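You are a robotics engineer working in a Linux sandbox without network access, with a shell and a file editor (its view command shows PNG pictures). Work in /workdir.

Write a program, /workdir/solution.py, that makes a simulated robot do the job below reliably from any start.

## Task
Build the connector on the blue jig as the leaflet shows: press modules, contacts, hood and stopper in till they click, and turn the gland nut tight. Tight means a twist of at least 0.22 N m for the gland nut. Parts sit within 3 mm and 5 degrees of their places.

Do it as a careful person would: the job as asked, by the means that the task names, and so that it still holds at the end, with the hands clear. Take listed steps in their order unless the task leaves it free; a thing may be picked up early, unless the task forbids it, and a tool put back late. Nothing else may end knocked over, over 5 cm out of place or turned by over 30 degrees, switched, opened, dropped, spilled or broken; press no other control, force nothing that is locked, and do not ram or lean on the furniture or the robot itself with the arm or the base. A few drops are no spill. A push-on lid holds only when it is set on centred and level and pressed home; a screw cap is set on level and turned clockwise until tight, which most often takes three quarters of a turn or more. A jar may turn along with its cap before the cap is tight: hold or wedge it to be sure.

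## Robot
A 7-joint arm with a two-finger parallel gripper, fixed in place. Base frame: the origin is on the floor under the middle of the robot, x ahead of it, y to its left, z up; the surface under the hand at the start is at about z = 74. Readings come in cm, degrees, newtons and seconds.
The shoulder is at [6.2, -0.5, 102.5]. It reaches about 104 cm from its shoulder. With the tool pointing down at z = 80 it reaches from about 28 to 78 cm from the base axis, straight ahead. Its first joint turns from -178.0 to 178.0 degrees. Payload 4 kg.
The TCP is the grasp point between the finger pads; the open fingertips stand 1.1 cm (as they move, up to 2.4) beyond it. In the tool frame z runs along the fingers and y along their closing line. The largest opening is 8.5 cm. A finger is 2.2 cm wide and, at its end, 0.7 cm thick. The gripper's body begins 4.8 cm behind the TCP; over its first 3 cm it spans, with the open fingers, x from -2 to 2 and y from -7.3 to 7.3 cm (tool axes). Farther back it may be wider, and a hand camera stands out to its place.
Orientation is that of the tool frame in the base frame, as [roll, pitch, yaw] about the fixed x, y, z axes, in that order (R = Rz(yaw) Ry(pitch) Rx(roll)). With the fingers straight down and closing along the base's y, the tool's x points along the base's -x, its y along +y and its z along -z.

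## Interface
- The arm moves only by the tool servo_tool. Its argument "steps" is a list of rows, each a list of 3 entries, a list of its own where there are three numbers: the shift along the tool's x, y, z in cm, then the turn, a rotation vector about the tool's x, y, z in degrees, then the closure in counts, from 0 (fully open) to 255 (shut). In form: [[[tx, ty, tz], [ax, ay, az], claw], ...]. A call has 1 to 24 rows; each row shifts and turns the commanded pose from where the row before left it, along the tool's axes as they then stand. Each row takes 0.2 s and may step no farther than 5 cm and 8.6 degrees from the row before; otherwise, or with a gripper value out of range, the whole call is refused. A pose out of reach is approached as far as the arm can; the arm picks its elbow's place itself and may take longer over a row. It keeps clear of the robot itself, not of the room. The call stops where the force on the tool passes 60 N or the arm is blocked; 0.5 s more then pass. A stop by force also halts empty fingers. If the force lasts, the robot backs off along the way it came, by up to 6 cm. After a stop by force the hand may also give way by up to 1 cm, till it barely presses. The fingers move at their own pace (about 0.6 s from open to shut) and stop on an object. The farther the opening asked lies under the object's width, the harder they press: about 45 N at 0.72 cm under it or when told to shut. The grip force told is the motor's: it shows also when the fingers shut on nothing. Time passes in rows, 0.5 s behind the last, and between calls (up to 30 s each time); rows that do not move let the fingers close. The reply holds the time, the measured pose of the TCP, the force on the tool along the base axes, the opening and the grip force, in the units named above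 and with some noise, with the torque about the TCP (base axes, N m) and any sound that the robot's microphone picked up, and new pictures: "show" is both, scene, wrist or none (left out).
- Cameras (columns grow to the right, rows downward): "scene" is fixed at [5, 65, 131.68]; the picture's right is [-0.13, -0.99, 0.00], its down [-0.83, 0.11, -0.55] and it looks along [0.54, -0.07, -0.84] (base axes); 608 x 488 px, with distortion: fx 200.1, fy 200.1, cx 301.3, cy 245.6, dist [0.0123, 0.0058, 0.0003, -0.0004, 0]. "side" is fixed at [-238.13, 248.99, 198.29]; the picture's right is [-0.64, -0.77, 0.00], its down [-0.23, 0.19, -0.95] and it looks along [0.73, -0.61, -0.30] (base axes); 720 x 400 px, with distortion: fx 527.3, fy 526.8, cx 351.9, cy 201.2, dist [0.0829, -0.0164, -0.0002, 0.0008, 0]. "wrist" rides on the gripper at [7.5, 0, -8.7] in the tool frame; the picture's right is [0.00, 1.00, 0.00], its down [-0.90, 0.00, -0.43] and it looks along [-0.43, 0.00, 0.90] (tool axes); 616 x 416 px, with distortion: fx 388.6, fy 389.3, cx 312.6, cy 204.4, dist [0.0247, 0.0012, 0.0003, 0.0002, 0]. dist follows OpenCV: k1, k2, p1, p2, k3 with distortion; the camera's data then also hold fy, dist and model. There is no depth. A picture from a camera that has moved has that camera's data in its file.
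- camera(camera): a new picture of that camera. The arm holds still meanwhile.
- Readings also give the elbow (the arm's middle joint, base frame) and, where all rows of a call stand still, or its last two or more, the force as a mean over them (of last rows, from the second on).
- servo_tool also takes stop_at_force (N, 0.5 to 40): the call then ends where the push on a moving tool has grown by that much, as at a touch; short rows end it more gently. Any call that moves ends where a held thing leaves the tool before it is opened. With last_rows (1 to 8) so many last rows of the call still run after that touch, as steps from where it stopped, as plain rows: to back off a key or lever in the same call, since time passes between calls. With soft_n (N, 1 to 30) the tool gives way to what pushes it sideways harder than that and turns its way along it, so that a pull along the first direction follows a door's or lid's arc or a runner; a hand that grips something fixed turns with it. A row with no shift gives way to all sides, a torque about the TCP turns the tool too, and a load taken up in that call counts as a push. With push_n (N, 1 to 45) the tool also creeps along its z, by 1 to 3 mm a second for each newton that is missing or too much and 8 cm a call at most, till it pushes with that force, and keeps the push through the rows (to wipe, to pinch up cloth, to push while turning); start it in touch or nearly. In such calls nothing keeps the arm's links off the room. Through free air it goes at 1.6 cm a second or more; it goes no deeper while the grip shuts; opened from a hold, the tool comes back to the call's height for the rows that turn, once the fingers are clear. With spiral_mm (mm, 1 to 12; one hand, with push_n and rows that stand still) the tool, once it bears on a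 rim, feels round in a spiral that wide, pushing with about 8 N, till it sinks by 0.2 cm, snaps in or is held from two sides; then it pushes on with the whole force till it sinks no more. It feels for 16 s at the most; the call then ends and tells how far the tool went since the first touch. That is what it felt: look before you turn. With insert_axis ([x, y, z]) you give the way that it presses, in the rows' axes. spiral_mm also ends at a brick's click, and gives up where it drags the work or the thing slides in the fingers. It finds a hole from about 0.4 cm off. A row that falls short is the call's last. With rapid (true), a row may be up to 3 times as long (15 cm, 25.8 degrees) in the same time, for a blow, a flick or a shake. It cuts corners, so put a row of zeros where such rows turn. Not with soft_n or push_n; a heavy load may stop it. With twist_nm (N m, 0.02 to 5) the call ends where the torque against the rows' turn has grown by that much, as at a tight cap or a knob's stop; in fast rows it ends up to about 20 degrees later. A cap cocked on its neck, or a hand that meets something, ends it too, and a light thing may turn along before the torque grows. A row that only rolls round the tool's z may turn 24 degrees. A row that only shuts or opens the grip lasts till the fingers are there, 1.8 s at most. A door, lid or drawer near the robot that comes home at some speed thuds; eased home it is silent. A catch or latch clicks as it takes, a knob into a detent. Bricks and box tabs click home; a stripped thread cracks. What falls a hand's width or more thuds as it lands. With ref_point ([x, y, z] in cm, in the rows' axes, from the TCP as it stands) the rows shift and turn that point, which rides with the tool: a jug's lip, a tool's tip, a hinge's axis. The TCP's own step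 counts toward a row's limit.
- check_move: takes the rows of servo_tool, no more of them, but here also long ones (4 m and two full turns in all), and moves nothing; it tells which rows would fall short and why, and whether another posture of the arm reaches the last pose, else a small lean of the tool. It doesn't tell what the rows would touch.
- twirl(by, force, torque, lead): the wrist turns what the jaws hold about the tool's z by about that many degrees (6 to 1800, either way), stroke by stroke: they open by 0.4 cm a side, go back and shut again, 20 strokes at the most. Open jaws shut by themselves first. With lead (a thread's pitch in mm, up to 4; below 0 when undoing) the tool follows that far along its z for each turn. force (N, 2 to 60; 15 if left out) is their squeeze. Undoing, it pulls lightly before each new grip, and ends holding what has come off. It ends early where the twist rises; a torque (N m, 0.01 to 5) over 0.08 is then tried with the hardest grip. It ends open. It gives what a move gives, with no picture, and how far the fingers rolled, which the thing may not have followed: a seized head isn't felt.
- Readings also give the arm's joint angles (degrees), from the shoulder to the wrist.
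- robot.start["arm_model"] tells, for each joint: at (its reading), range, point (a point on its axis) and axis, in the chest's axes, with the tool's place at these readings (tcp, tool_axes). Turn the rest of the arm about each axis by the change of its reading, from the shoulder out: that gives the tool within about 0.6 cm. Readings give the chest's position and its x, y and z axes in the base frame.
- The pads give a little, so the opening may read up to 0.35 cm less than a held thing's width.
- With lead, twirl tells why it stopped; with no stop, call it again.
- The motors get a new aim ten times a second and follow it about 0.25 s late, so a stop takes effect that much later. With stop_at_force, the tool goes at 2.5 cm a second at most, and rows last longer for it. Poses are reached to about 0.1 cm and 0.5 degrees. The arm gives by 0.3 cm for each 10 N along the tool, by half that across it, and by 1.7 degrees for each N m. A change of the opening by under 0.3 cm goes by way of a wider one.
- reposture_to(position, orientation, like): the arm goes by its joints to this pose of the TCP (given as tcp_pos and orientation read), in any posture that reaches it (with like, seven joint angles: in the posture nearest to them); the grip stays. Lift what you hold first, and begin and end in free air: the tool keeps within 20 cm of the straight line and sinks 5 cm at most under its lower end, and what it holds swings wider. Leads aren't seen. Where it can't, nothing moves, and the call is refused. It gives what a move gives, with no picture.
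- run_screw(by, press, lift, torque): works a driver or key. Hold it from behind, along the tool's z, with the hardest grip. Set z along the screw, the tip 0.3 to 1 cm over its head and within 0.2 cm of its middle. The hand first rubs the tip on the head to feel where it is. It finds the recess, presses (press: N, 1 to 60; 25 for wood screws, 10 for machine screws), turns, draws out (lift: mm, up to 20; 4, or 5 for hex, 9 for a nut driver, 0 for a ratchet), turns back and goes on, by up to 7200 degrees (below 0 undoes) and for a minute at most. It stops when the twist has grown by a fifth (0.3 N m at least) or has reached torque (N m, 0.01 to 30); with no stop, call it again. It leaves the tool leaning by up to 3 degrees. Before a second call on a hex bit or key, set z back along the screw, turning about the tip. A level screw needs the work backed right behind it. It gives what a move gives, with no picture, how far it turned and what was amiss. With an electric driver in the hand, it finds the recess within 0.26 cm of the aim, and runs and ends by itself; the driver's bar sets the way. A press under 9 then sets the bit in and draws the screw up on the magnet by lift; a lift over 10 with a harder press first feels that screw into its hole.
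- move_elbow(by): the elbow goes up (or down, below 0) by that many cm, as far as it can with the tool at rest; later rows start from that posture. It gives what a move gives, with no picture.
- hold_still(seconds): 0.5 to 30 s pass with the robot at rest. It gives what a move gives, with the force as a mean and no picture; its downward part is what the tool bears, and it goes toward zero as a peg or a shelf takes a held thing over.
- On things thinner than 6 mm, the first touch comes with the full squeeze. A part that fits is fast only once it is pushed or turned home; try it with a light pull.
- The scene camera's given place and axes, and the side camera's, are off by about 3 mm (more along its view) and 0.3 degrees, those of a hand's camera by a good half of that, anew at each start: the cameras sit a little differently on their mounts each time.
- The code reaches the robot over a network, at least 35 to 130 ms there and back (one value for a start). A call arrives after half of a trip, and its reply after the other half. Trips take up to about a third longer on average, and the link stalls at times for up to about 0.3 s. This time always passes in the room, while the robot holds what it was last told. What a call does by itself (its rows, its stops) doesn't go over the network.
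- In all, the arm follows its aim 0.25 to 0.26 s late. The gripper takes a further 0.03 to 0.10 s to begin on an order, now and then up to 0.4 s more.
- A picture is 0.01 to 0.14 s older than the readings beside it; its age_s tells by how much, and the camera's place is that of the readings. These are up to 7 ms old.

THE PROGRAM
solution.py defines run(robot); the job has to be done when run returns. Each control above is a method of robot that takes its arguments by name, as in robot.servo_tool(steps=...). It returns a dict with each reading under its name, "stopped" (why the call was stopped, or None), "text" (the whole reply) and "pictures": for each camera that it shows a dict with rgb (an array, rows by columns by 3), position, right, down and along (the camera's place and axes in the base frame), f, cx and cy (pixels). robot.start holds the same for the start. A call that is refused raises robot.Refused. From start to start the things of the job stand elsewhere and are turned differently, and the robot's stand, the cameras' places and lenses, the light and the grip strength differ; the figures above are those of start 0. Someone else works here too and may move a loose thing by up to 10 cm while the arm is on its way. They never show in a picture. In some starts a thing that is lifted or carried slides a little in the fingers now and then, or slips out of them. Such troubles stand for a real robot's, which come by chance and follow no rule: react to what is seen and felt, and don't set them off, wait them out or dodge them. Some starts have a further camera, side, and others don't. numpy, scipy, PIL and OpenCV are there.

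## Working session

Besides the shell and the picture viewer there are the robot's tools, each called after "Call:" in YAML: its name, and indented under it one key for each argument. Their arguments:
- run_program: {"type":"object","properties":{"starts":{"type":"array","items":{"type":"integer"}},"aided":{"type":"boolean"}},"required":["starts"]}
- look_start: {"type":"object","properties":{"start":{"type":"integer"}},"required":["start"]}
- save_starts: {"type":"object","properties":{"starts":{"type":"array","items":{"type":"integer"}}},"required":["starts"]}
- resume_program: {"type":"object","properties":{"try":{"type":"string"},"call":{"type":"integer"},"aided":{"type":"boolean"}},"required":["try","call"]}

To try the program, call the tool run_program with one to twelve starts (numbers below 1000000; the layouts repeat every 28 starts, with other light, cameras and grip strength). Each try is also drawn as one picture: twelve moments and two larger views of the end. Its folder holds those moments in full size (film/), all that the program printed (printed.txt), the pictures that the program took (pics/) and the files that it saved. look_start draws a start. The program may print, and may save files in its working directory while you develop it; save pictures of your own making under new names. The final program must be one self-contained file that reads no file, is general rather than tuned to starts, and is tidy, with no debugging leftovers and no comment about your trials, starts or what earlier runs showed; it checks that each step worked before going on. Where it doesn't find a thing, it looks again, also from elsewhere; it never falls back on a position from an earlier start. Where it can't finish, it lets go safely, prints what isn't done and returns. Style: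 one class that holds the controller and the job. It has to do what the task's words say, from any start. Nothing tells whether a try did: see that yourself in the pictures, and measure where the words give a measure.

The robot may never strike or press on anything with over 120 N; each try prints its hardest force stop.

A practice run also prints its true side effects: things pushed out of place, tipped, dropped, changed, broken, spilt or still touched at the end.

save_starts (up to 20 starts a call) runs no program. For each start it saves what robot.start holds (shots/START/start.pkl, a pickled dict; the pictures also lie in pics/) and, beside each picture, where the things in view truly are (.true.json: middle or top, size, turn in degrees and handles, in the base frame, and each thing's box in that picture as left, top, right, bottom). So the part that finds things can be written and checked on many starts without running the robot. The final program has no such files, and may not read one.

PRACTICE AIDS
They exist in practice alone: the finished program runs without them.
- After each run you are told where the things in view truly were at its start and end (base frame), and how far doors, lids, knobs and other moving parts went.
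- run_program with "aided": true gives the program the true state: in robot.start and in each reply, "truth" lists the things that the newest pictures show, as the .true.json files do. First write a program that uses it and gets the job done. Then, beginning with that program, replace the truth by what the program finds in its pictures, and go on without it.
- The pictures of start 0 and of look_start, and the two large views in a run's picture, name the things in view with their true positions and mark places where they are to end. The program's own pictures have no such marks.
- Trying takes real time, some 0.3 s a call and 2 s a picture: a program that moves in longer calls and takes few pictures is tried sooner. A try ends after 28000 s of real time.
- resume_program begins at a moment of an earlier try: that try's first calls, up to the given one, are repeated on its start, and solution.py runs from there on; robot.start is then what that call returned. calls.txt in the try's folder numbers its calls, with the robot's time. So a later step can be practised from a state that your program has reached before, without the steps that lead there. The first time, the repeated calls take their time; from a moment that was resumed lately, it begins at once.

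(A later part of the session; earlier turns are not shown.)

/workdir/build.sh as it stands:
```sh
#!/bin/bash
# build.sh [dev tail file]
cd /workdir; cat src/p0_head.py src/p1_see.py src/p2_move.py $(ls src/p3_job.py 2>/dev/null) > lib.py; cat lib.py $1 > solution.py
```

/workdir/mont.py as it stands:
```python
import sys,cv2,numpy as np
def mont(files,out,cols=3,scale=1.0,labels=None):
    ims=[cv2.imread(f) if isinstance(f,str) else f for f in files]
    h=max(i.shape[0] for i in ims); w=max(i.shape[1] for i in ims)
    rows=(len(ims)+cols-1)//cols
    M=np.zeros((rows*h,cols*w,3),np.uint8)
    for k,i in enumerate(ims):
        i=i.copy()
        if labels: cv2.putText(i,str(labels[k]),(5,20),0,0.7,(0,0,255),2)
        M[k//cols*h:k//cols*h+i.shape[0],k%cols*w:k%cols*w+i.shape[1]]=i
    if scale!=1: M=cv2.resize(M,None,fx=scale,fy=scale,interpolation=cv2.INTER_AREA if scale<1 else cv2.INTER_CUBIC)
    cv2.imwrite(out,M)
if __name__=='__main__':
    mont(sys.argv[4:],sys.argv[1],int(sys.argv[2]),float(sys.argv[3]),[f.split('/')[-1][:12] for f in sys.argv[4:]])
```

```bash
cd /workdir && cat dev.py dev_a.py dev_id.py dev_d.py tr.sh ed.py
```

```text
import pickle,time,os,traceback
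np.set_printoptions(legacy="1.25",suppress=True)
TN={'connector jig':'jig','connector housing':'housing','housing gasket':'gasket','rubber grommet':'grommet','orange module':'orange','white module':'white','blue module':'blue','green module':'green','connector hood':'hood','gland nut':'nut','gland stopper':'stopper','connector leaflet':'leaflet','connector parts block':'block','connector shell rest':'rest','power contact':'contact'}
class Wrap:
    def __init__(s,robot,d): s.r=robot; s.n=0; s.start=robot.start; s.Refused=robot.Refused; s.d=d; s.truth=[]
    def __getattr__(s,k):
        f=getattr(s.r,k)
        def g(**a):
            s.n+=1; r=f(**a)
            if 'truth' in r and r['truth']: s.truth=r['truth']
            if k!='camera':
                o={x:(np.round(y,2).tolist() if x=='insert_axis' else y) for x,y in a.items() if x not in('steps','like','position','orientation')}
                s.d.note(f"  #{s.n} {k[:5]} {len(a.get('steps',[]))} {o or ''} p{r['tcp_pos']} f{r['force']} tq{r['wrist_torque'][2]} w{r['grip_width']} j3 {r['joint angles'][2]} j7 {r['joint angles'][6]} {(r['stopped'] or '').replace('the force on the tool changed by as much as was asked','TOUCH').split('; the commanded')[0]} {r.get('heard') or ''} {r.get('the tool went since the first touch','')}")
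            return r
        return g
class Dev(ConnectorBuilder):
    def __init__(s,robot,ck=None):
        s.log=[]; s.out=open('trace.txt','w'); s.tag=''; w=Wrap(robot,s)
        if ck:
            s.__dict__.update(ck['state']); s.robot=w; w.n=ck['n']; s.take(robot.start)
        else: super().__init__(w)
    def note(s,t): s.out.write(t+'\n'); s.out.flush()
    def state(s): return {k:v for k,v in s.__dict__.items() if k not in('robot','log','out','reading')}
    def check(s,label):
        s.note(f'== CK {label} call {s.robot.n} t={s.reading["time"]} cpu={time.process_time():.0f}')
    def view_of(s,picture):
        import sys
        f=sys._getframe(2); tag=s.tag+' '+f.f_code.co_name+'<'+f.f_back.f_code.co_name
        s.log.append(dict(pic=picture,tool=s.tool,reading={k:v for k,v in s.reading.items() if k not in('pictures','truth')},tag=tag,state=pickle.dumps(plain(s.state())),truth=s.robot.truth))
        s.note(f' pic {len(s.log)-1} {tag}')
        return super().view_of(picture)
    def err(s,name,pose,kind):
        c=carry(pose,np.array([0,0,top(KINDS[sort_of(name)])/2])); T=[t for t in s.robot.truth if TN.get(t['name'])==sort_of(name)]
        if not T or name=='leaflet': return str(c.round(2))
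        t=min(T,key=lambda t:np.linalg.norm(c-t['centre'])); return f"{c.round(2)} err {(c-t['centre']).round(2)} yaw {wrap(heading(pose[:3,0])-t['yaw'],kind.period or 1e-9):.1f} tilt {np.degrees(np.arccos(min(1,pose[2,2]))):.1f}/{t['tilt']}"
    def fit(s,*a,**k):
        r=super().fit(*a,**k); s.last=f'm{r.match:.2f} s{r.share:.2f} {r.change.round(2)}'; return r
    def find(s,views,name,*a,**k):
        r=super().find(views,name,*a,**k); t=s.things.get(name)
        s.note(f" find {name} {r} "+(f"{t.score:.2f} {s.err(name,t.pose,t.kind)}" if r else '')); return r
    def track(s,name,*a,**k):
        r=super().track(name,*a,**k); t=s.things[name]; s.note(f" track {name} {r} {s.last} {s.err(name,t.pose,t.kind)}"); return r
    def check_hold(s,*a,**k):
        v=super().check_hold(*a,**k); h=s.held; d=inverse(h.taken)@h.grip; s.note(f" hold {s.last} moved {(h.grip-h.taken)[:3,3].round(2)} {turn_of(h.grip@inverse(h.taken))[1]:.1f} {s.err(h.name,s.tool@h.grip,h.kind)}"); return v
    def plan(s,*a,**k):
        t=time.process_time(); p=super().plan(*a,**k); s.note(f" plan {p.name} {p.hold[:2]} yaw {p.yaw} lean {p.lean} roll {p.roll} slant {np.degrees(np.arccos(-(s.things[p.name].pose@p.approach)[2,2]-1e-9)):.0f} cost {p.cost:.2f} cpu {time.process_time()-t:.0f}"); return p
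    def put_down(s):
        n=s.held.name; super().put_down(); t=s.things[n]; s.note(f" put down {n} {s.err(n,t.pose,t.kind)}")
    def calibrate(s):
        super().calibrate(); s.note(f" calib {s.last} mount {s.mount[:3,3].round(2)} {turn_of(inverse(CAMERA)@s.mount).round(2)} z {s.table_z:.2f} {s.err('jig',s.things['jig'].pose,KINDS['jig'])}")
    def insert(s,*a,**k):
        n=s.held.name; super().insert(*a,**k); s.note(f" inserted left {s.things[n].pose[2,3]-s.table_z-a[0][2]:.2f} clicked {s.clicked}")
    def lies_on(s,name,*a):
        r=super().lies_on(name,*a); t=s.things[name]; s.note(f" lies_on {r} {s.last} {s.err(name,t.pose,t.kind)}"); return r
    def back_off(s,put_down):
        import sys; s.note(f" TROUBLE {sys.exc_info()[1]}"); super().back_off(put_down)
    def do_step(s,sort,seat):
        s.tag=sort; s.check(sort); super().do_step(sort,seat)
    def press(s,*a,**k):
        r=super().press(*a,**k); s.note(f' pressed left {r:.2f} clicked {s.clicked}'); return r
    def save(s): pickle.dump(dict(log=s.log,truth=[],start={k:v for k,v in s.robot.start.items() if k!='pictures'}),open('log.pkl','wb'))
def plain(x):
    if isinstance(x,tuple) and hasattr(x,'_fields'): return {'__nt':type(x).__name__,'v':[plain(y) for y in x]}
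    if isinstance(x,SimpleNamespace): return {'__ns':plain(vars(x))}
    if isinstance(x,dict): return {k:plain(v) for k,v in x.items()}
    if isinstance(x,(list,tuple)): return type(x)(plain(y) for y in x)
    return x
def unplain(x):
    if isinstance(x,dict):
        if '__nt' in x: return globals()[x['__nt']](*[unplain(y) for y in x['v']])
        if '__ns' in x: return SimpleNamespace(**unplain(x['__ns']))
        return {k:unplain(v) for k,v in x.items()}
    if isinstance(x,(list,tuple)): return type(x)(unplain(y) for y in x)
    return x
def run(robot):
    d=Dev(robot)
    try:
        d.build(); d.check('end'); d.tag='end'; d.looks('jig')
    except Exception:
        traceback.print_exc(limit=-3)
    finally: d.save()
STARTS={(45.5, 14.9, -6.6, 91.8, 1.8, 73.4, 127.7): 3, (69.8, 22.9, -4.6, 88.0, 1.9, 69.1, 105.2): 23, (40.1, 18.8, -5.0, 93.8, 1.6, 67.4, 134.5): 8, (93.3, 22.7, -1.3, 85.7, 0.5, 71.5, 85.3): 5, (49.4, 29.0, -6.1, 80.0, 3.1, 71.1, 124.2): 17, (93.9, 24.4, -7.6, 86.5, 3.3, 69.3, 78.0): 26, (-34.7, 24.8, -64.3, 90.2, 22.6, 79.3, 148.2): 27, (4.0, 19.3, -34.1, 95.3, 11.5, 68.9, 139.2): 21, (46.6, 15.2, -0.6, 87.5, 0.1, 77.3, 132.7): 9, (-25.0, 26.8, -53.2, 89.7, 22.0, 74.5, 148.8): 2, (81.7, 25.5, -1.5, 84.8, 0.7, 69.7, 96.7): 11, (-16.0, 21.1, -48.6, 98.7, 17.0, 67.8, 142.8): 25, (-31.6, 25.9, -71.1, 83.2, 24.4, 88.0, 141.5): 13, (-33.3, 23.3, -65.3, 83.9, 21.1, 86.2, 148.4): 6, (-46.8, 40.2, -93.1, 85.7, 40.3, 95.3, 137.2): 14, (-8.3, 14.9, -44.7, 87.9, 10.5, 81.6, 143.0): 19, (-27.0, 21.9, -61.6, 83.3, 19.2, 86.0, 145.9): 29, (-36.3, 24.6, -63.9, 90.2, 22.4, 79.2, 150.2): 24, (19.0, 21.2, -20.3, 74.1, 7.2, 85.9, 141.5): 7, (17.9, 26.7, -22.3, 67.6, 9.8, 87.5, 141.5): 0, (128.4, -50.5, 75.2, 93.7, 49.1, 99.0, 129.3): 22, (2.4, 15.8, -32.6, 85.0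, 8.5, 81.7, 144.7): 20, (22.0, 27.0, -16.3, 75.4, 7.5, 78.6, 142.0): 10, (85.2, 22.5, -3.1, 88.8, 1.3, 68.7, 91.4): 18, (-20.9, 23.3, -63.7, 83.8, 20.8, 85.7, 137.6): 15, (2.3, 15.6, -32.1, 84.6, 8.3, 82.2, 145.4): 12, (45.4, 14.6, -2.9, 82.7, 0.7, 82.7, 131.7): 16, (35.9, 15.2, -8.0, 82.4, 2.1, 82.5, 136.0): 4, (80.6, 19.1, 0.3, 89.9, -0.1, 70.9, 99.7): 1, (91.4, 8.6, -1.0, 89.4, 0.1, 82.0, 87.6): 28}
def start_no(robot): return min(STARTS.items(),key=lambda kv:np.abs(np.subtract(kv[0],robot.start['joint angles'])).sum())[1]
class Drop(Dev):
    def steps(s,order):
        S=super().steps(order); return [S[k] for k in s.subset]
    def drop(s,mode,seat):
        s.note(f' INJECT {mode}')
        if mode[0]=='hover':
            st=s.plan_setting(s.held,seat); s.travel(s.things['jig'].pose@shift(*mode[1:])@inverse(s.things['jig'].pose)@s.seated(seat,st.yaw))
        if mode[0]=='seat':
            st=s.plan_setting(s.held,seat); h=max(FITTINGS[sort_of(s.held.name)].mouth,top(s.kinds['jig'])-seat[2])+2.5
            s.travel(s.things['jig'].pose@shift(*mode[1:],h)@inverse(s.things['jig'].pose)@s.seated(seat,st.yaw))
        if mode[0]=='tilt':
            base=s.free_place()
            for yaw in (0,45,-45,90,-90,135,-135,180):
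                p=base@turn(z=yaw)@turn(*mode[1:]); p=shift(z=0.8-s.height(p))@p
                if s.solve(p) is not None and s.clearance([shift(z=3)@p],s.held.hold.width+3,load=s.held)>2.5: break
            else: s.note(' no tilt pose'); p=shift(z=6)@base
            s.travel(p)
        s.open_to(min(8.5,s.held.hold.width+2.5)); s.send([s.tool]*3); s.reading['grip_width']=0.0
        raise Trouble('injected drop')
    def press(s,name,*a):
        r=super().press(name,*a)
        if name in ('hood','stopper') and abs(r)<0.4 and len(s.subset)<18: s.clicked=True
        return r
    def do_step(s,*a):
        if s.reading['time']>CAP: raise Defeat('time cap')
        super().do_step(*a)
    def bring(s,seat):
        q=s.inject.get(sort_of(s.held.name),[])
        if q:
            m=q.pop(0)
            if m: s.drop(m,seat)
        return super().bring(seat)
def run(robot):
    d=Drop(robot); d.subset,d.inject=PLAN[start_no(robot)]; print(d.subset,d.inject)
    try:
        d.build(); d.check('end'); d.tag='end'; d.looks('jig')
    except Exception:
        traceback.print_exc(limit=-3)
    finally: d.save()
#!/bin/bash
# tr.sh run_start pattern [n]
grep -v '^  #' runs/$1/trace.txt | grep -v ' pic ' | sed -n "/$2/,\$p" | cut -c1-${4:-165} | head -${3:-40}
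def sub(f,a,b,n=1):
    s=open(f).read(); assert a in s,(f,a); open(f,'w').write(s.replace(a,b) if n==0 else s.replace(a,b,n))
def swap(f,a,b,new):
    s=open(f).read(); i=s.index(a); j=s.index(b,i+1) if b else len(s); open(f,'w').write(s[:i]+new+s[j:])
H,S,M,J=['src/'+x for x in ('p0_head.py','p1_see.py','p2_move.py','p3_job.py')]
```

```bash
cd /workdir && cp -r src src_030 && cat > dev_p.py <<'E'
CAP=800
PLAN={0:([0],{'housing':[('tilt',85,0,0)]}),
 21:([0,1,2,6],{'contact':[('seat',0,0)]}),
 19:([0,2,6],{'contact':[('hover',0,2,6)]}),
 20:([0,2,3,6,7,8],{'contact':[0,0,('seat',.6,.3)]}),
 14:([0,1,2,3,4],{'gasket':[('seat',.8,.8)],'white':[('seat',.7,.7)],'blue':[('seat',0,5)]}),
 17:([0,1,14,15,16],{'grommet':[('seat',0,0)],'nut':[('seat',1.2,.5)]}),
 8:([0,14,15,17],{'grommet':[('seat',1,2)],'stopper':[('seat',1,1)]}),
 16:([0,2,6],{'contact':[('tilt',0,30,0)]}),
}
E
./build.sh "dev.py dev_id.py dev_p.py dev_d.py" && python -c "import ast;ast.parse(open('solution.py').read())"
```

```text
(no output)
```

Call:
run_program:
  starts: [21,19,20,14,17,8,16,0]
  aided: true

```text
start 21: the program ran to its end; ended at 282 s after 123 calls; force stops 0; side effects: none; picture: runs/031_start21/film.png
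truly, at the start (base frame, cm): connector jig middle [42.6, 8.6, 75.4], turned 179.0 degrees; connector housing middle [54.9, -30.2, 78.1], turned -97.0 degrees; housing gasket middle [46.4, -29.2, 76.5], turned -97.0 degrees; rubber grommet middle [53.3, 47.8, 78.0], turned -84.0 degrees; orange module middle [59.5, 38.0, 79.0], turned -84.0 degrees; power contact middle [42.9, 46.7, 76.7], turned -84.0 degrees; power contact middle [48.1, 47.2, 76.7], turned -84.0 degrees; white module middle [58.4, 48.3, 79.0], turned -84.0 degrees; power contact middle [43.5, 41.5, 76.7], turned -84.0 degrees; power contact middle [48.6, 42.1, 76.7], turned -84.0 degrees; blue module middle [56.5, 32.6, 79.0], turned -33.0 degrees; power contact middle [44.0, 36.3, 76.7], turned -84.0 degrees; power contact middle [49.2, 36.9, 76.7], turned -84.0 degrees; green module middle [59.0, 43.2, 79.0], turned -84.0 degrees; power contact middle [44.6, 31.2, 76.7], turned -84.0 degrees; power contact middle [49.7, 31.7, 76.7], turned -84.0 degrees
truly, at the end (base frame, cm): connector jig middle [42.6, 8.6, 75.4], turned 179.0 degrees; connector housing middle [42.6, 8.6, 77.3], turned 179.0 degrees; housing gasket middle [42.6, 8.6, 78.1], turned -1.0 degrees; orange module middle [47.3, 8.6, 78.3], turned 179.0 degrees; white module middle [58.4, 48.3, 79.0], turned -84.0 degrees; blue module middle [56.5, 32.6, 79.0], turned -33.0 degrees; power contact middle [47.4, 9.5, 80.6], turned -30.0 degrees; green module middle [59.0, 43.2, 79.0], turned -84.0 degrees; connector hood middle [63.5, -31.2, 80.2], turned -97.0 degrees; gland nut middle [53.2, 37.8, 78.0], turned -83.0 degrees; connector leaflet middle [65.9, 5.1, 87.3], turned -88.0 degrees; connector parts block middle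 [51.5, 39.8, 75.6], turned -84.0 degrees; connector shell rest middle [54.9, -30.2, 75.1], turned -97.0 degrees
[0, 1, 2, 6] {'contact': [('seat', 0, 0)]}
Trouble: injected drop
The connector is built.

start 19: the program ran to its end; ended at 272 s after 111 calls; force stops 0; side effects: none; picture: runs/031_start19/film.png
truly, at the start (base frame, cm): connector jig middle [39.3, 7.3, 75.4], turned 161.0 degrees; connector housing middle [49.4, -29.1, 78.1], turned -81.0 degrees; housing gasket middle [40.9, -30.4, 76.5], turned -81.0 degrees; rubber grommet middle [47.7, 45.8, 78.0], turned -92.0 degrees; orange module middle [52.4, 35.2, 79.0], turned -92.0 degrees; power contact middle [37.3, 46.2, 76.7], turned -92.0 degrees; power contact middle [42.5, 46.0, 76.7], turned -92.0 degrees; white module middle [52.9, 45.6, 79.0], turned -92.0 degrees; power contact middle [37.1, 41.0, 76.7], turned -92.0 degrees; power contact middle [42.3, 40.8, 76.7], turned -92.0 degrees; blue module middle [52.2, 30.0, 79.0], turned -92.0 degrees; power contact middle [36.9, 35.8, 76.7], turned -92.0 degrees; power contact middle [42.1, 35.6, 76.7], turned -92.0 degrees; green module middle [52.7, 40.4, 79.0], turned -92.0 degrees; power contact middle [36.7, 30.6, 76.7], turned -92.0 degrees; power contact middle [41.9, 30.4, 76.7], turned -92.0 degrees
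truly, at the end (base frame, cm): connector jig middle [39.3, 7.3, 75.4], turned 161.0 degrees; connector housing middle [39.3, 7.3, 77.3], turned 161.0 degrees; housing gasket middle [40.9, -30.4, 76.5], turned -81.0 degrees; rubber grommet middle [47.7, 45.8, 78.0], turned -92.0 degrees; orange module middle [43.8, 5.8, 78.3], turned 161.0 degrees; power contact middle [37.3, 46.2, 76.7], turned -92.0 degrees; power contact middle [42.5, 46.0, 76.7], turned -92.0 degrees; white module middle [52.9, 45.6, 79.0], turned -92.0 degrees; power contact middle [37.1, 41.0, 76.7], turned -92.0 degrees; power contact middle [42.3, 40.8, 76.7], turned -92.0 degrees; blue module middle [52.2, 30.0, 79.0], turned -92.0 degrees; power contact middle [36.9, 35.8, 76.7], turned -92.0 degrees; power contact middle [50.8, 0.6, 74.5], turned 174.0 degrees; green module middle [52.7, 40.4, 79.0], turned -92.0 degrees; power contact middle [36.7, 30.6, 76.7], turned -92.0 degrees; power contact middle [41.8, 30.4, 76.7], turned -92.0 degrees
[0, 2, 6] {'contact': [('hover', 0, 2, 6)]}
Trouble: injected drop
Trouble: no way to hold the contact 6
Trouble: no way to hold the contact 6
Trouble: no way to hold the contact 6
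Trouble: no way to hold the contact 6
Trouble: no way to hold the contact 6
Giving up: the contact could not be fitted. Not fitted: contact

start 20: the program ran to its end; ended at 388 s after 174 calls; force stops 0; side effects: none; picture: runs/031_start20/film.png
truly, at the start (base frame, cm): connector jig middle [22.5, 28.8, 75.4], turned 134.0 degrees; connector housing middle [53.3, 11.9, 78.1], turned -48.0 degrees; housing gasket middle [46.9, 6.1, 76.5], turned -48.0 degrees; rubber grommet middle [3.4, 71.6, 78.0], turned -43.0 degrees; orange module middle [14.5, 68.3, 79.0], turned -43.0 degrees; power contact middle [-3.7, 64.0, 76.7], turned -43.0 degrees; power contact middle [-0.2, 67.8, 76.7], turned -43.0 degrees; white module middle [6.9, 75.4, 79.0], turned -43.0 degrees; power contact middle [0.1, 60.5, 76.7], turned -43.0 degrees; power contact middle [3.6, 64.3, 76.7], turned -43.0 degrees; blue module middle [15.3, 60.3, 79.0], turned 42.0 degrees; power contact middle [3.9, 56.9, 76.7], turned -43.0 degrees; power contact middle [7.4, 60.7, 76.7], turned -43.0 degrees; green module middle [10.7, 71.8, 79.0], turned -43.0 degrees; power contact middle [7.6, 53.4, 76.7], turned -43.0 degrees; power contact middle [11.2, 57.1, 76.7], turned -43.0 degrees
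truly, at the end (base frame, cm): connector jig middle [22.2, 28.8, 75.4], turned 134.0 degrees; connector housing middle [22.2, 28.8, 77.3], turned 134.0 degrees; housing gasket middle [46.9, 6.1, 76.5], turned -48.0 degrees; rubber grommet middle [3.4, 71.6, 78.0], turned -43.0 degrees; orange module middle [25.4, 25.4, 78.3], turned -46.0 degrees; power contact middle [-3.7, 64.0, 76.7], turned -43.0 degrees; power contact middle [-0.2, 67.8, 76.7], turned -43.0 degrees; white module middle [23.2, 27.7, 78.3], turned -46.0 degrees; power contact middle [0.0, 60.5, 76.7], turned -43.0 degrees; power contact middle [3.6, 64.3, 76.7], turned -43.0 degrees; blue module middle [15.3, 60.3, 79.0], turned 42.0 degrees; power contact middle [3.8, 56.9, 76.7], turned -43.0 degrees; power contact middle [26.1, 26.1, 80.6], turned -91.0 degrees; green module middle [10.7, 71.8, 79.0], turned -43.0 degrees; power contact middle [23.9, 28.3, 80.6], turned 62.0 degrees; connector hood middle [64.6, 25.6, 78.7], turned -5.0 degrees
[0, 2, 3, 6, 7, 8] {'contact': [0, 0, ('seat', 0.6, 0.3)]}
Trouble: injected drop
The connector is built.

start 14: the program ran to its end; ended at 662 s after 238 calls; force stops 0; side effects: none; picture: runs/031_start14/film.png
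truly, at the start (base frame, cm): connector jig middle [39.0, 7.7, 75.4], turned -119.0 degrees; connector housing middle [44.4, -35.3, 78.1], turned -97.0 degrees; housing gasket middle [35.9, -34.2, 76.5], turned -97.0 degrees; orange module middle [48.0, 31.8, 79.0], turned -89.0 degrees; white module middle [47.8, 42.2, 79.0], turned -89.0 degrees; blue module middle [48.1, 26.6, 79.0], turned -89.0 degrees; green module middle [47.9, 37.0, 79.0], turned -89.0 degrees; power contact middle [37.7, 26.5, 76.7], turned -89.0 degrees; connector hood middle [61.8, -36.1, 78.7], turned 41.0 degrees; gland nut middle [42.7, 34.4, 78.0], turned -89.0 degrees; connector leaflet middle [61.1, 0.0, 87.3], turned -88.0 degrees
truly, at the end (base frame, cm): connector jig middle [39.0, 7.7, 75.4], turned -119.0 degrees; connector housing middle [39.0, 7.7, 77.3], turned -119.0 degrees; housing gasket middle [39.0, 7.7, 78.1], turned 61.0 degrees; orange module middle [41.3, 11.8, 78.3], turned -119.0 degrees; white module middle [39.8, 9.1, 78.3], turned -119.0 degrees; blue module middle [48.1, -1.4, 76.3], turned -84.0 degrees; green module middle [47.9, 37.0, 79.0], turned -89.0 degrees; connector hood middle [61.9, -36.1, 78.7], turned 41.0 degrees; gland nut middle [42.7, 34.4, 78.0], turned -89.0 degrees; connector leaflet middle [61.2, 0.0, 87.3], turned -88.0 degrees; connector parts block middle [40.1, 34.3, 75.6], turned -89.0 degrees; connector shell rest middle [44.4, -35.3, 75.1], turned -97.0 degrees
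[0, 1, 2, 3, 4] {'gasket': [('seat', 0.8, 0.8)], 'white': [('seat', 0.7, 0.7)], 'blue': [('seat', 0, 5)]}
Trouble: injected drop
Trouble: injected drop
Trouble: injected drop
Trouble: no way to hold the blue
Trouble: no way to hold the blue
Trouble: no way to hold the blue
Trouble: no way to hold the blue
Trouble: no way to hold the blue
Giving up: the blue could not be fitted. Not fitted: blue

start 17: the program ran to its end; ended at 832 s after 307 calls; force stops 0; side effects: none; picture: runs/031_start17/film.png
truly, at the start (base frame, cm): connector jig middle [26.4, 26.9, 75.4], turned 113.0 degrees; connector housing middle [65.4, 10.3, 78.1], turned -42.0 degrees; housing gasket middle [59.6, 3.8, 76.5], turned -42.0 degrees; rubber grommet middle [6.8, 58.5, 78.0], turned -43.0 degrees; orange module middle [18.0, 55.3, 79.0], turned -43.0 degrees; power contact middle [-0.3, 50.8, 76.7], turned -43.0 degrees; power contact middle [3.3, 54.7, 76.7], turned -43.0 degrees; white module middle [10.3, 62.3, 79.0], turned -43.0 degrees; power contact middle [3.6, 47.3, 76.7], turned -43.0 degrees; power contact middle [7.1, 51.1, 76.7], turned -43.0 degrees; blue module middle [21.8, 51.7, 79.0], turned -43.0 degrees; power contact middle [7.4, 43.8, 76.7], turned -43.0 degrees; power contact middle [10.9, 47.6, 76.7], turned -43.0 degrees; green module middle [14.1, 58.8, 79.0], turned -43.0 degrees; power contact middle [11.2, 40.3, 76.7], turned -43.0 degrees; power contact middle [14.8, 44.1, 76.7], turned -43.0 degrees
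truly, at the end (base frame, cm): connector jig middle [26.5, 27.0, 75.4], turned 111.0 degrees; connector housing middle [26.5, 27.1, 77.3], turned 111.0 degrees; housing gasket middle [26.5, 27.0, 78.1], turned 111.0 degrees; rubber grommet middle [26.5, 27.0, 86.3], turned 8.0 degrees; orange module middle [18.0, 55.3, 79.0], turned -43.0 degrees; power contact middle [-0.3, 50.8, 76.7], turned -43.0 degrees; power contact middle [3.3, 54.7, 76.7], turned -43.0 degrees; white module middle [10.3, 62.3, 79.0], turned -43.0 degrees; power contact middle [3.6, 47.3, 76.7], turned -43.0 degrees; power contact middle [7.1, 51.1, 76.7], turned -43.0 degrees; blue module middle [21.8, 51.7, 79.0], turned -43.0 degrees; power contact middle [7.4, 43.8, 76.7], turned -43.0 degrees; power contact middle [10.9, 47.6, 76.7], turned -43.0 degrees; green module middle [14.1, 58.8, 79.0], turned -43.0 degrees; power contact middle [11.2, 40.3, 76.7], turned -43.0 degrees; power contact middle [14.8, 44.1, 76.7], turned -43.0 degrees
[0, 1, 14, 15, 16] {'grommet': [('seat', 0, 0)], 'nut': [('seat', 1.2, 0.5)]}
Trouble: injected drop
Trouble: the grommet is not home
Trouble: injected drop
Trouble: the nut is not to be found
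Trouble: the nut is not to be found
Trouble: the nut is not to be found
Giving up: time cap. Not fitted: nut

start 8: the program ran to its end; ended at 502 s after 210 calls; force stops 0; side effects: none; picture: runs/031_start8/film.png
truly, at the start (base frame, cm): connector jig middle [45.5, 24.7, 75.4], turned -147.0 degrees; connector housing middle [66.4, 7.7, 78.1], turned -38.0 degrees; housing gasket middle [61.1, 1.0, 76.5], turned -38.0 degrees; orange module middle [24.6, 61.6, 79.0], turned -43.0 degrees; white module middle [17.0, 68.7, 79.0], turned -43.0 degrees; blue module middle [25.9, 55.8, 79.0], turned -140.0 degrees; green module middle [20.8, 65.1, 79.0], turned -43.0 degrees; connector hood middle [75.7, 20.2, 78.0], turned -46.0 degrees; gland nut middle [19.1, 59.6, 78.0], turned -43.0 degrees; gland stopper middle [27.9, 38.5, 75.3], turned 35.0 degrees; connector leaflet middle [54.4, 47.3, 87.3], turned -45.0 degrees; connector parts block middle [17.3, 57.7, 75.6], turned -43.0 degrees; connector shell rest middle [66.4, 7.7, 75.1], turned -38.0 degrees
truly, at the end (base frame, cm): connector jig middle [45.5, 24.7, 75.4], turned -147.0 degrees; connector housing middle [45.5, 24.6, 77.3], turned -147.0 degrees; housing gasket middle [61.1, 1.0, 76.5], turned -38.0 degrees; orange module middle [24.6, 61.6, 79.0], turned -43.0 degrees; white module middle [17.0, 68.7, 79.0], turned -43.0 degrees; blue module middle [25.9, 55.8, 79.0], turned -140.0 degrees; green module middle [20.8, 65.2, 79.0], turned -43.0 degrees; connector hood middle [45.5, 24.6, 82.5], turned 33.0 degrees; gland nut middle [19.1, 59.6, 78.0], turned -43.0 degrees; gland stopper middle [45.4, 24.6, 87.4], turned 159.0 degrees; connector leaflet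 middle [54.4, 47.3, 87.3], turned -45.0 degrees; connector shell rest middle [66.4, 7.7, 75.1], turned -38.0 degrees
[0, 14, 15, 17] {'grommet': [('seat', 1, 2)], 'stopper': [('seat', 1, 1)]}
Trouble: injected drop
Trouble: injected drop
The connector is built.

start 16: the program ran to its end; ended at 419 s after 168 calls; force stops 0; side effects: none; picture: runs/031_start16/film.png
truly, at the start (base frame, cm): connector jig middle [40.2, 20.1, 75.4], turned -69.0 degrees; connector housing middle [63.7, 6.1, 78.1], turned -35.0 degrees; housing gasket middle [58.7, -0.9, 76.5], turned -35.0 degrees; rubber grommet middle [12.1, 66.3, 78.0], turned -41.0 degrees; orange module middle [23.4, 63.5, 79.0], turned -41.0 degrees; power contact middle [5.4, 58.4, 76.7], turned -41.0 degrees; power contact middle [8.8, 62.4, 76.7], turned -41.0 degrees; white module middle [15.5, 70.3, 79.0], turned -41.0 degrees; power contact middle [9.3, 55.1, 76.7], turned -41.0 degrees; power contact middle [12.7, 59.0, 76.7], turned -41.0 degrees; blue module middle [27.4, 60.1, 79.0], turned -41.0 degrees; power contact middle [13.3, 51.7, 76.7], turned -41.0 degrees; power contact middle [16.7, 55.6, 76.7], turned -41.0 degrees; green module middle [19.5, 66.9, 79.0], turned -41.0 degrees; connector hood middle [79.1, 13.5, 78.6], turned -83.0 degrees; gland nut middle [18.1, 61.3, 78.0], turned -41.0 degrees
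truly, at the end (base frame, cm): connector jig middle [40.2, 20.1, 75.4], turned -69.0 degrees; connector housing middle [40.3, 20.1, 77.3], turned -69.0 degrees; housing gasket middle [58.7, -0.9, 76.5], turned -35.0 degrees; rubber grommet middle [12.1, 66.3, 78.0], turned -41.0 degrees; orange module middle [38.5, 24.5, 78.3], turned -69.0 degrees; power contact middle [5.4, 58.5, 76.7], turned -41.0 degrees; power contact middle [8.7, 62.4, 76.7], turned -41.0 degrees; white module middle [15.5, 70.3, 79.0], turned -41.0 degrees; power contact middle [9.3, 55.1, 76.7], turned -41.0 degrees; power contact middle [12.7, 59.0, 76.7], turned -41.0 degrees; blue module middle [27.4, 60.1, 79.0], turned -41.0 degrees; power contact middle [13.2, 51.7, 76.7], turned -41.0 degrees; power contact middle [37.7, 24.2, 80.6], turned 152.0 degrees; green module middle [19.5, 66.9, 79.0], turned -41.0 degrees; power contact middle [20.6, 52.2, 76.7], turned -41.0 degrees; connector hood middle [79.1, 13.5, 78.6], turned -83.0 degrees
[0, 2, 6] {'contact': [('tilt', 0, 30, 0)]}
Trouble: injected drop
The connector is built.

start 0: the program ran to its end; ended at 375 s after 108 calls; force stops 0; side effects: none; picture: runs/031_start0/film.png
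truly, at the start (base frame, cm): connector jig middle [26.9, 32.9, 75.4], turned 102.0 degrees; connector housing middle [67.9, 18.7, 78.1], turned -35.0 degrees; housing gasket middle [62.9, 11.7, 76.5], turned -35.0 degrees; rubber grommet middle [6.6, 64.7, 78.0], turned -43.0 degrees; orange module middle [17.7, 61.3, 79.0], turned -43.0 degrees; power contact middle [-0.6, 57.1, 76.7], turned -43.0 degrees; power contact middle [3.0, 60.9, 76.7], turned -43.0 degrees; white module middle [10.2, 68.5, 79.0], turned -43.0 degrees; power contact middle [3.2, 53.6, 76.7], turned -43.0 degrees; power contact middle [6.8, 57.4, 76.7], turned -43.0 degrees; blue module middle [21.5, 57.8, 79.0], turned -43.0 degrees; power contact middle [7.0, 50.0, 76.7], turned -43.0 degrees; power contact middle [10.6, 53.8, 76.7], turned -43.0 degrees; green module middle [13.9, 64.9, 79.0], turned -43.0 degrees; power contact middle [10.8, 46.4, 76.7], turned -43.0 degrees; power contact middle [14.4, 50.2, 76.7], turned -43.0 degrees
truly, at the end (base frame, cm): connector jig middle [26.9, 32.9, 75.4], turned 102.0 degrees; connector housing middle [26.9, 32.8, 77.3], turned -78.0 degrees; housing gasket middle [62.9, 11.7, 76.5], turned -35.0 degrees; rubber grommet middle [6.6, 64.7, 78.0], turned -43.0 degrees; orange module middle [17.7, 61.3, 79.0], turned -43.0 degrees; power contact middle [-0.6, 57.1, 76.7], turned -43.0 degrees; power contact middle [3.0, 60.9, 76.7], turned -43.0 degrees; white module middle [10.2, 68.5, 79.0], turned -43.0 degrees; power contact middle [3.2, 53.6, 76.7], turned -43.0 degrees; power contact middle [6.8, 57.4, 76.7], turned -43.0 degrees; blue module middle [21.5, 57.8, 79.0], turned -43.0 degrees; power contact middle [7.0, 50.0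, 76.7], turned -43.0 degrees; power contact middle [10.6, 53.8, 76.7], turned -43.0 degrees; green module middle [13.9, 64.9, 79.0], turned -43.0 degrees; power contact middle [10.8, 46.4, 76.7], turned -43.0 degrees; power contact middle [14.4, 50.2, 76.7], turned -43.0 degrees
[0] {'housing': [('tilt', 85, 0, 0)]}
Trouble: injected drop
Trouble: the housing has left the fingers
Trouble: stopped on the way: stopped in row 2: the held thing left the tool; the commanded pose is now the measured one
The connector is built.
```

```bash
cd /workdir; for s in 19 14 17; do echo "--- $s"; ./tr.sh 031_start$s INJECT 60 170; done
```

```text
--- 19
 INJECT ('hover', 0, 2, 6)
 TROUBLE injected drop
== CK contact call 85 t=194.6 cpu=60
 track jig True m0.81 s0.84 [ 0.06 -0.04  0.    0.    0.    0.11] [39.34  7.31 75.37] err [ 0.04  0.01 -0.03] yaw -0.4 tilt 0.0/0
 lies_on False m0.25 s0.67 [ 0.01  0.01 -0.05 -0.04  0.09  0.  ] [43.17  4.76 82.77] err [-7.63  4.16  8.27] yaw -0.0 tilt 0.1/90
 find contact 6 True 0.57 [50.97  0.69 74.5 ] err [0.17 0.09 0.  ] yaw -0.0 tilt 90.0/90
 find contact 6 True 0.75 [50.87  0.63 74.49] err [ 0.07  0.03 -0.01] yaw -0.0 tilt 90.0/90
 TROUBLE no way to hold the contact 6
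== CK contact call 102 t=252.2 cpu=81
 TROUBLE no way to hold the contact 6
== CK contact call 103 t=254.9 cpu=83
 TROUBLE no way to hold the contact 6
== CK contact call 104 t=257.8 cpu=85
 TROUBLE no way to hold the contact 6
== CK contact call 105 t=261.0 cpu=88
 TROUBLE no way to hold the contact 6
 TROUBLE None
== CK end call 107 t=264.8 cpu=90
--- 14
 INJECT ('seat', 0.8, 0.8)
 TROUBLE injected drop
== CK gasket call 61 t=153.9 cpu=53
 track jig True m0.86 s0.55 [-0.02  0.02  0.    0.    0.   -0.05] [39.    7.72 75.39] err [-0.    0.02 -0.01] yaw -0.1 tilt 0.0/0
 lies_on False m0.49 s0.69 [-0.02 -0.11  0.1   0.81 -0.13  0.02] [39.19  6.55 79.54] err [-1.81  0.65  1.84] yaw 11.1 tilt 0.0/48
 find gasket True 0.41 [41.27  5.7  77.83] err [ 0.27 -0.2   0.13] yaw -0.2 tilt 53.8/48
 find gasket False 
 find gasket True 0.61 [41.09  5.71 77.77] err [ 0.09 -0.19  0.07] yaw -0.3 tilt 46.7/48
 find gasket True 0.43 [41.22  5.68 77.82] err [ 0.22 -0.22  0.12] yaw -0.3 tilt 53.8/48
 plan gasket (0.65, 0.35) yaw 0 lean -9 roll -30 slant 25 cost 31.10 cpu 3
 track gasket True m0.51 s0.82 [0.03 0.07 0.   0.   0.   0.16] [41.24  5.75 77.82] err [ 0.24 -0.15  0.12] yaw -0.1 tilt 53.8/48
 hold m0.63 s0.47 [-0.12  0.05 -0.01  0.09 -0.57  0.3 ] moved [-0.12  0.05 -0.01] -0.6 [ 39.95 -10.39  77.85] err [-0.15  0.11 -0.45] yaw 0.8 tilt 0.5/11
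 put down gasket [ 39.98 -10.33  74.41] err [-0.12 -0.03  0.11] yaw 0.8 tilt 0.8/0
 find gasket True 0.94 [ 40.12 -10.34  74.44] err [ 0.02 -0.04  0.14] yaw 0.5 tilt 0.1/0
 find gasket True 0.98 [ 40.11 -10.32  74.34] err [ 0.01 -0.02  0.04] yaw 0.5 tilt 0.0/0
 plan gasket (5.62, 0.2) yaw 0 lean 0 roll 0 slant 0 cost 3.22 cpu 0
 track gasket True m0.99 s1.00 [-0.01  0.02  0.    0.    0.   -0.07] [ 40.1  -10.3   74.34] err [-0.    0.    0.04] yaw 0.5 tilt 0.0/0
 hold m0.85 s0.82 [ 0.04 -0.02 -0.18  0.   -0.07  0.  ] moved [ 0.03 -0.02 -0.18] -0.1 [38.92  7.77 82.28] err [0.02 0.07 0.18] yaw -0.1 tilt 0.1/0
 track jig True m0.94 s0.54 [0.08 0.05 0.   0.   0.   0.13] [39.08  7.77 75.39] err [ 0.08  0.07 -0.01] yaw 0.0 tilt 0.0/0
 hold m0.86 s0.82 [ 0.04 -0.02 -0.18  0.   -0.08  0.  ] moved [ 0.03 -0.02 -0.18] -0.1 [39.01  7.7  82.18] err [ 0.01 -0.    0.18] yaw -0.1 tilt 0.0/0
 inserted left 0.15 clicked False
 track jig True m0.91 s0.53 [-0.07 -0.05  0.    0.    0.   -0.03] [39.01  7.72 75.39] err [ 0.01  0.02 -0.01] yaw -0.0 tilt 0.0/0
 lies_on True m0.92 s0.70 [-0.02 -0.03  0.64 -0.25  1.41  0.12] [38.99  7.75 78.79] err [-0.11  0.05  0.69] yaw 0.1 tilt 1.4/0
== CK orange call 142 t=414.1 cpu=157
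 plan orange (3.64, 2.2) yaw 180 lean 0 roll 0 slant 0 cost 0.77 cpu 0
 track orange True m0.97 s1.00 [-0.08  0.02  0.    0.    0.    0.48] [47.96 31.81 79.  ] err [-0.04  0.01  0.  ] yaw -0.3 tilt 0.0/0
 hold m1.00 s0.69 [-0.05 -0.01 -0.01  0.   -0.91  0.  ] moved [-0.09 -0.01 -0.01] -0.9 [41.23 11.86 83.88] err [ 0.03 -0.04  0.08] yaw 0.2 tilt 0.7/1
 track jig True m0.76 s0.33 [ 0.02 -0.04  0.    0.    0.   -0.13] [39.03  7.68 75.39] err [ 0.03 -0.02 -0.01] yaw -0.1 tilt 0.0/0
 inserted left 1.28 clicked False
 pressed left 0.02 clicked True
== CK white call 160 t=445.2 cpu=159
 plan white (3.64, 2.2) yaw 180 lean 0 roll 0 slant 0 cost 1.00 cpu 0
 track white True m0.99 s1.00 [-0.03  0.02  0.    0.    0.   -1.46] [47.82 42.23 79.  ] err [0.02 0.03 0.  ] yaw -0.2 tilt 0.0/0
 INJECT ('seat', 0.7, 0.7)
 TROUBLE injected drop
== CK white call 171 t=466.3 cpu=160
 track jig True m0.66 s0.60 [-0.03  0.04  0.    0.    0.    0.01] [39.    7.72 75.39] err [-0.    0.02 -0.01] yaw -0.1 tilt 0.0/0
 lies_on False m0.20 s1.00 [ 0.   -0.04  0.08  0.32 -0.01  0.06] [40.02  8.08 81.49] err [ 0.52 -1.52  0.39] yaw 1.9 tilt 0.4/38
 find white True 0.88 [39.52  9.61 81.11] err [0.02 0.01 0.01] yaw -0.9 tilt 38.6/38
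 find white True 0.87 [39.5   9.63 81.09] err [-0.    0.03 -0.01] yaw -0.5 tilt 38.2/38
 plan white (3.64, 2.4) yaw 180 lean 18 roll 0 slant 25 cost 3.63 cpu 0
 track white True m0.82 s0.86 [-0.05 -0.    0.    0.    0.   -0.22] [39.46  9.63 81.09] err [-0.04  0.03 -0.01] yaw -0.7 tilt 38.2/38
 hold m0.98 s0.67 [ 0.   -0.15  0.    0.   -0.48  0.  ] moved [-0.03 -0.15 -0.  ] -0.5 [39.53  9.14 85.33] err [ 0.03 -0.06  0.03] yaw -0.2 tilt 0.5/0
 track jig True m0.73 s0.44 [ 0.02 -0.03  0.    0.    0.   -0.11] [39.02  7.69 75.39] err [ 0.02 -0.01 -0.01] yaw -0.2 tilt 0.0/0
 inserted left 1.31 clicked False
 pressed left 0.01 clicked True
== CK blue call 203 t=568.7 cpu=199
 plan blue (3.64, 2.2) yaw 180 lean 0 roll 0 slant 0 cost 0.54 cpu 0
 track blue True m1.00 s1.00 [-0.05  0.04  0.    0.    0.    0.33] [48.05 26.64 79.  ] err [-0.05  0.04  0.  ] yaw -0.1 tilt 0.0/0
 INJECT ('seat', 0, 5)
 TROUBLE injected drop
== CK blue call 214 t=587.3 cpu=200
 find blue True 0.61 [48.05 -1.43 76.3 ] err [-0.05 -0.03  0.  ] yaw 2.2 tilt 180.0/180
 find blue True 0.49 [48.03 -1.44 76.31] err [-0.07 -0.04  0.01] yaw 0.7 tilt 180.0/180
 TROUBLE no way to hold the blue
== CK blue call 229 t=648.6 cpu=228
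 TROUBLE no way to hold the blue
== CK blue call 230 t=649.9 cpu=228
 TROUBLE no way to hold the blue
== CK blue call 231 t=651.2 cpu=229
--- 17
 INJECT ('seat', 0, 0)
 TROUBLE injected drop
== CK grommet call 113 t=278.7 cpu=65
 track jig True m0.91 s0.37 [-0.17  0.1   0.    0.    0.    0.18] [26.56 26.95 75.4 ] err [-0.04 -0.05 -0.  ] yaw 0.5 tilt 0.0/0
 lies_on True m1.00 s1.00 [ 0.01 -0.01 -0.07  0.03  0.05  0.  ] [26.56 26.96 86.23] err [ 2.46 -3.84  0.43] yaw -0.0 tilt 0.1/90
 pressed left -1.07 clicked False
 TROUBLE the grommet is not home
== CK grommet call 122 t=292.0 cpu=66
 find grommet True 0.88 [24.15 30.87 85.84] err [0.05 0.07 0.04] yaw -0.0 tilt 89.7/90
 find grommet True 0.88 [24.11 30.86 85.82] err [0.01 0.06 0.02] yaw -0.0 tilt 89.1/90
 plan grommet (1.7, 0.8) yaw 0 lean 45 roll 0 slant 44 cost 8.18 cpu 1
 track grommet True m1.00 s1.00 [-0.08  0.05  0.    0.    0.   -0.26] [24.04 30.91 85.82] err [-0.06  0.11  0.02] yaw 0.0 tilt 89.1/90
 hold m0.97 s0.47 [-0.13 -0.01 -0.08 -0.01  0.45 -0.07] moved [ 0.16 -0.    0.09] 8.5 [26.55 27.07 90.5 ] err [-0.05  0.07  0.2 ] yaw 0.0 tilt 8.5/179
 track jig True m0.91 s0.08 [ 0.07 -0.01  0.    0.    0.    0.18] [26.63 26.94 75.4 ] err [ 0.03 -0.06 -0.  ] yaw 0.6 tilt 0.0/0
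 inserted left 0.84 clicked False
 pressed left 0.02 clicked False
== CK nut call 156 t=382.9 cpu=87
 plan nut (3.45, 0.4) yaw 15 lean 0 roll 0 slant 0 cost 0.13 cpu 0
 track nut True m0.79 s1.00 [-0.05 -0.03  0.    0.    0.    0.  ] [10.84 53.88 78.  ]
 INJECT ('seat', 1.2, 0.5)
 TROUBLE injected drop
== CK nut call 167 t=401.2 cpu=88
 track jig True m0.81 s0.38 [-0.15  0.09  0.    0.    0.   -0.22] [26.48 27.03 75.4 ] err [-0.02  0.03 -0.  ] yaw 0.4 tilt 0.0/0
 lies_on False m0.37 s1.00 [ 0.09  0.03 -0.09 -0.1  -0.06  0.  ] [25.76 27.92 86.1 ]
 find nut False 
 find nut False 
 find nut False 
 find nut True 0.44 [23.87 12.77 74.4 ]
 find nut False 
 find nut False 
 find nut False 
 find nut False 
 find nut False 
 find nut False 
 TROUBLE the nut is not to be found
== CK nut call 212 t=529.3 cpu=134
 find nut False 
 find nut False 
 find nut False 
 find nut False 
 find nut False 
 find nut False 
 find nut False 
 find nut True 0.48 [69.48 -7.28 75.34]
 find nut False 
 find nut False 
 TROUBLE the nut is not to be found
== CK nut call 255 t=671.2 cpu=194
 find nut False 
 find nut False 
 find nut False 
 find nut False 
 find nut False 
 find nut False 
 find nut False 
 find nut True 0.41 [69.41 -7.8  75.34]
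 find nut False 
 find nut False 
 TROUBLE the nut is not to be found
 TROUBLE None
```

```bash
cd /workdir && ./tr.sh 031_start0 INJECT 40 170; cat show.py
```

```text
 INJECT ('tilt', 85, 0, 0)
 TROUBLE injected drop
== CK housing call 39 t=136.9 cpu=61
 TROUBLE the housing has left the fingers
== CK housing call 44 t=150.2 cpu=63
 track jig True m0.77 s1.00 [-0.02 -0.01  0.    0.    0.   -0.16] [26.9  32.87 75.39] err [ 0.   -0.03 -0.01] yaw 0.0 tilt 0.0/0
 lies_on False m0.20 s0.74 [-0.05 -0.09 -0.12  0.57 -0.1   0.17] [26.93 33.   77.29] err [-4.07  6.1  -0.21] yaw -33.9 tilt 0.4/5
 find housing True 0.93 [30.94 26.92 77.49] err [-0.06  0.02 -0.01] yaw -0.1 tilt 5.3/5
 find housing True 0.88 [30.97 26.91 77.51] err [-0.03  0.01  0.01] yaw -0.1 tilt 5.3/5
 plan housing (0.15, 1.1) yaw 270 lean 0 roll 0 slant 5 cost 2.92 cpu 0
 track housing True m0.87 s0.62 [-0.01 -0.03  0.17 -1.21 -0.21  0.23] [30.96 26.92 77.68] err [-0.04  0.02  0.18] yaw 0.1 tilt 4.6/5
 TROUBLE stopped on the way: stopped in row 2: the held thing left the tool; the commanded pose is now the measured one
== CK housing call 69 t=254.1 cpu=147
 find housing True 0.88 [31.27 27.25 77.55] err [-0.03  0.05 -0.05] yaw 0.1 tilt 6.1/6
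 find housing True 0.91 [31.25 27.26 77.57] err [-0.05  0.06 -0.03] yaw 0.2 tilt 6.3/6
 plan housing (0.15, 1.1) yaw 270 lean 0 roll 0 slant 6 cost 3.04 cpu 0
 track housing True m0.84 s0.62 [-0.06 -0.08  0.11 -1.49  0.09  0.05] [31.2  27.23 77.68] err [-0.1   0.03  0.08] yaw 0.2 tilt 5.2/6
 hold m0.91 s0.42 [-0.03 -0.   -0.04  0.   -0.44  0.  ] moved [-0.05 -0.   -0.04] -0.4 [26.93 32.78 81.19] err [-0.07 -0.02  0.19] yaw 0.3 tilt 0.5/0
 track jig True m0.97 s0.82 [ 0.02  0.03  0.    0.    0.   -0.12] [26.93 32.9  75.39] err [ 0.03  0.   -0.01] yaw -0.1 tilt 0.0/0
 hold m0.89 s0.42 [-0.03 -0.02 -0.06  0.   -0.31  0.  ] moved [-0.04 -0.02 -0.06] -0.3 [26.87 32.89 81.25] err [-0.03 -0.01  0.25] yaw 0.0 tilt 0.4/0
 inserted left 0.26 clicked False
 track jig True m0.97 s0.87 [-0.02 -0.06  0.    0.    0.    0.01] [26.91 32.85 75.39] err [ 0.01 -0.05 -0.01] yaw -0.1 tilt 0.0/0
 lies_on True m0.78 s0.57 [-0.02  0.04 -0.03 -0.18 -0.26 -0.13] [26.87 32.81 77.26] err [-0.03  0.01 -0.04] yaw -0.2 tilt 0.3/0
 TROUBLE None
== CK end call 103 t=365.6 cpu=244
import sys,glob,pickle,cv2,os,types
import numpy as np
exec(open('/workdir/lib.py').read()); exec(open('/workdir/dev.py').read())
from mont import mont
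def load(d):
    d=d if '/' in d else sorted(glob.glob('runs/'+d+'*'))[-1]
    return pickle.load(open(d+'/log.pkl','rb'))['log']
def old(b):
    if not hasattr(b,'astray'): b.astray=set(); b.fitted=[]; b.misses=[]; b.turns=0
    b.kinds={**KINDS,'jig':b.kinds['jig']}
    for n,t in b.things.items():
        if n!='jig': t.kind=KINDS[sort_of(n)]
    if b.held and not hasattr(b.held,'askew'): b.held.askew=abs(getattr(b.held,'lean',0))>40; b.held.lost=False; b.held.lean=getattr(b.held,'lean',0)
def at(L,i,after=False):
    """builder in the state of picture i (after: things as at the next picture)"""
    b=ConnectorBuilder.__new__(ConnectorBuilder); b.__dict__.update(unplain(pickle.loads(L[i]['state']))); b.reading=L[i]['reading']; old(b); b.tool=L[i]['tool']
    return b,b.view_of(L[i]['pic'])
def draw(b,view,S=1,things=None):
    im=cv2.resize(view.picture['rgb'][...,::-1],None,fx=S,fy=S,interpolation=cv2.INTER_CUBIC)
    T=[(t.kind,t.pose,view.free) for t in b.things.values()] if things is None else things
    if b.held and things is None: T.append((b.held.kind,view.tool@b.held.grip,view.past_fingers))
    for k,p,m in T:
        P=b.contour(view,k,p); ok=b.in_sight(view,P[0]+.06*P[2],[(q,x.solids) for x,q,_ in T],m)
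        for q in b.project(view,P[0][ok]): cv2.circle(im,(int(round((q[0]+.5)*S-.5)),int(round((q[1]+.5)*S-.5))),1,(255,0,255),-1)
    return im
if __name__=='__main__':
    L=load(sys.argv[1]); f=sys.argv[2:]; raw='raw' in f
    sel=[i for i,l in enumerate(L) if any((x.isdigit() and int(x)==i) or (not x.isdigit() and x in l['tag']) for x in f)]
    n=len(sel); cols=1 if n==1 else 2 if n<=4 else 3; S=2.4 if n==1 else 1.5 if n<=4 else 1
    mont([draw(*at(L,i),S,[] if raw else None) for i in sel],'tmp/a.png',cols,1,[f"{i} {L[i]['tag']}" for i in sel])
```

```bash
cd /workdir && export OMP_NUM_THREADS=1 OPENBLAS_NUM_THREADS=1; grep ' pic ' runs/031_start19/trace.txt | tail -9;  grep ' pic ' runs/031_start14/trace.txt | tail -9; grep -n ' pic \|INJECT' runs/031_start17/trace.txt | sed -n '18,60p'; ls runs/031_start17 runs/031_start17/film
```

```text
 pic 21 contact look_at<has_landed
 pic 22 contact look_at<look_round
 pic 23 contact look_at<look_round
 pic 24 contact look_at<look_round
 pic 25 contact look_at<look_round
 pic 26 contact look_at<look_round
 pic 27 contact look_at<look_round
 pic 28 end look_at<looks
 pic 29 end look_at<looks
 pic 57 blue hover<pick
 pic 58 blue look_at<look_round
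 pic 59 blue look_at<look_round
 pic 60 blue look_at<look_round
 pic 61 blue look_at<look_round
 pic 62 blue look_at<look_round
 pic 63 blue look_at<look_round
 pic 64 end look_at<looks
 pic 65 end look_at<looks
91: pic 17 gasket check_hold<check_hold
94: pic 18 gasket measure_assembly<bring
97: pic 19 gasket check_hold<check_hold
106: pic 20 gasket make_fast<do_step
112: pic 21 hood look_at<looks
114: pic 22 hood look_at<looks
119: pic 23 hood hover<pick
128: pic 24 hood check_hold<check_hold
131: pic 25 hood measure_assembly<bring
134: pic 26 hood check_hold<check_hold
147: pic 27 grommet hover<pick
154: INJECT ('seat', 0, 0)
163: pic 28 grommet look_at<has_landed
178: pic 29 grommet look_at<look_round
180: pic 30 grommet look_at<look_round
182: pic 31 grommet look_at<look_round
185: pic 32 grommet look_at<look_round
187: pic 33 grommet look_at<look_round
189: pic 34 grommet look_at<look_round
193: pic 35 grommet hover<pick
203: pic 36 grommet check_hold<check_hold
221: pic 37 nut hover<pick
227: INJECT ('seat', 1.2, 0.5)
236: pic 38 nut look_at<has_landed
240: pic 39 nut look_at<look_round
242: pic 40 nut look_at<look_round
244: pic 41 nut look_at<look_round
248: pic 42 nut overlook<sweep
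250: pic 43 nut overlook<sweep
252: pic 44 nut overlook<sweep
254: pic 45 nut overlook<sweep
256: pic 46 nut overlook<sweep
259: pic 47 nut look_at<searches
262: pic 48 nut look_at<searches
265: pic 49 nut look_at<look_round
267: pic 50 nut look_at<look_round
271: pic 51 nut look_at<look_round
275: pic 52 nut look_at<searches
278: pic 53 nut look_at<searches
281: pic 54 nut look_at<searches
285: pic 55 nut look_at<searches
289: pic 56 nut look_at<searches
296: pic 57 nut look_at<look_round
runs/031_start17:
calls.txt
film
film.png
log.pkl
pics
printed.txt
solution.py
trace.txt

runs/031_start17/film:
00_0s.png
01_59s.png
02_97s.png
03_119s.png
04_171s.png
05_226s.png
06_285s.png
07_356s.png
08_459s.png
09_543s.png
10_677s.png
11_832s.png
```

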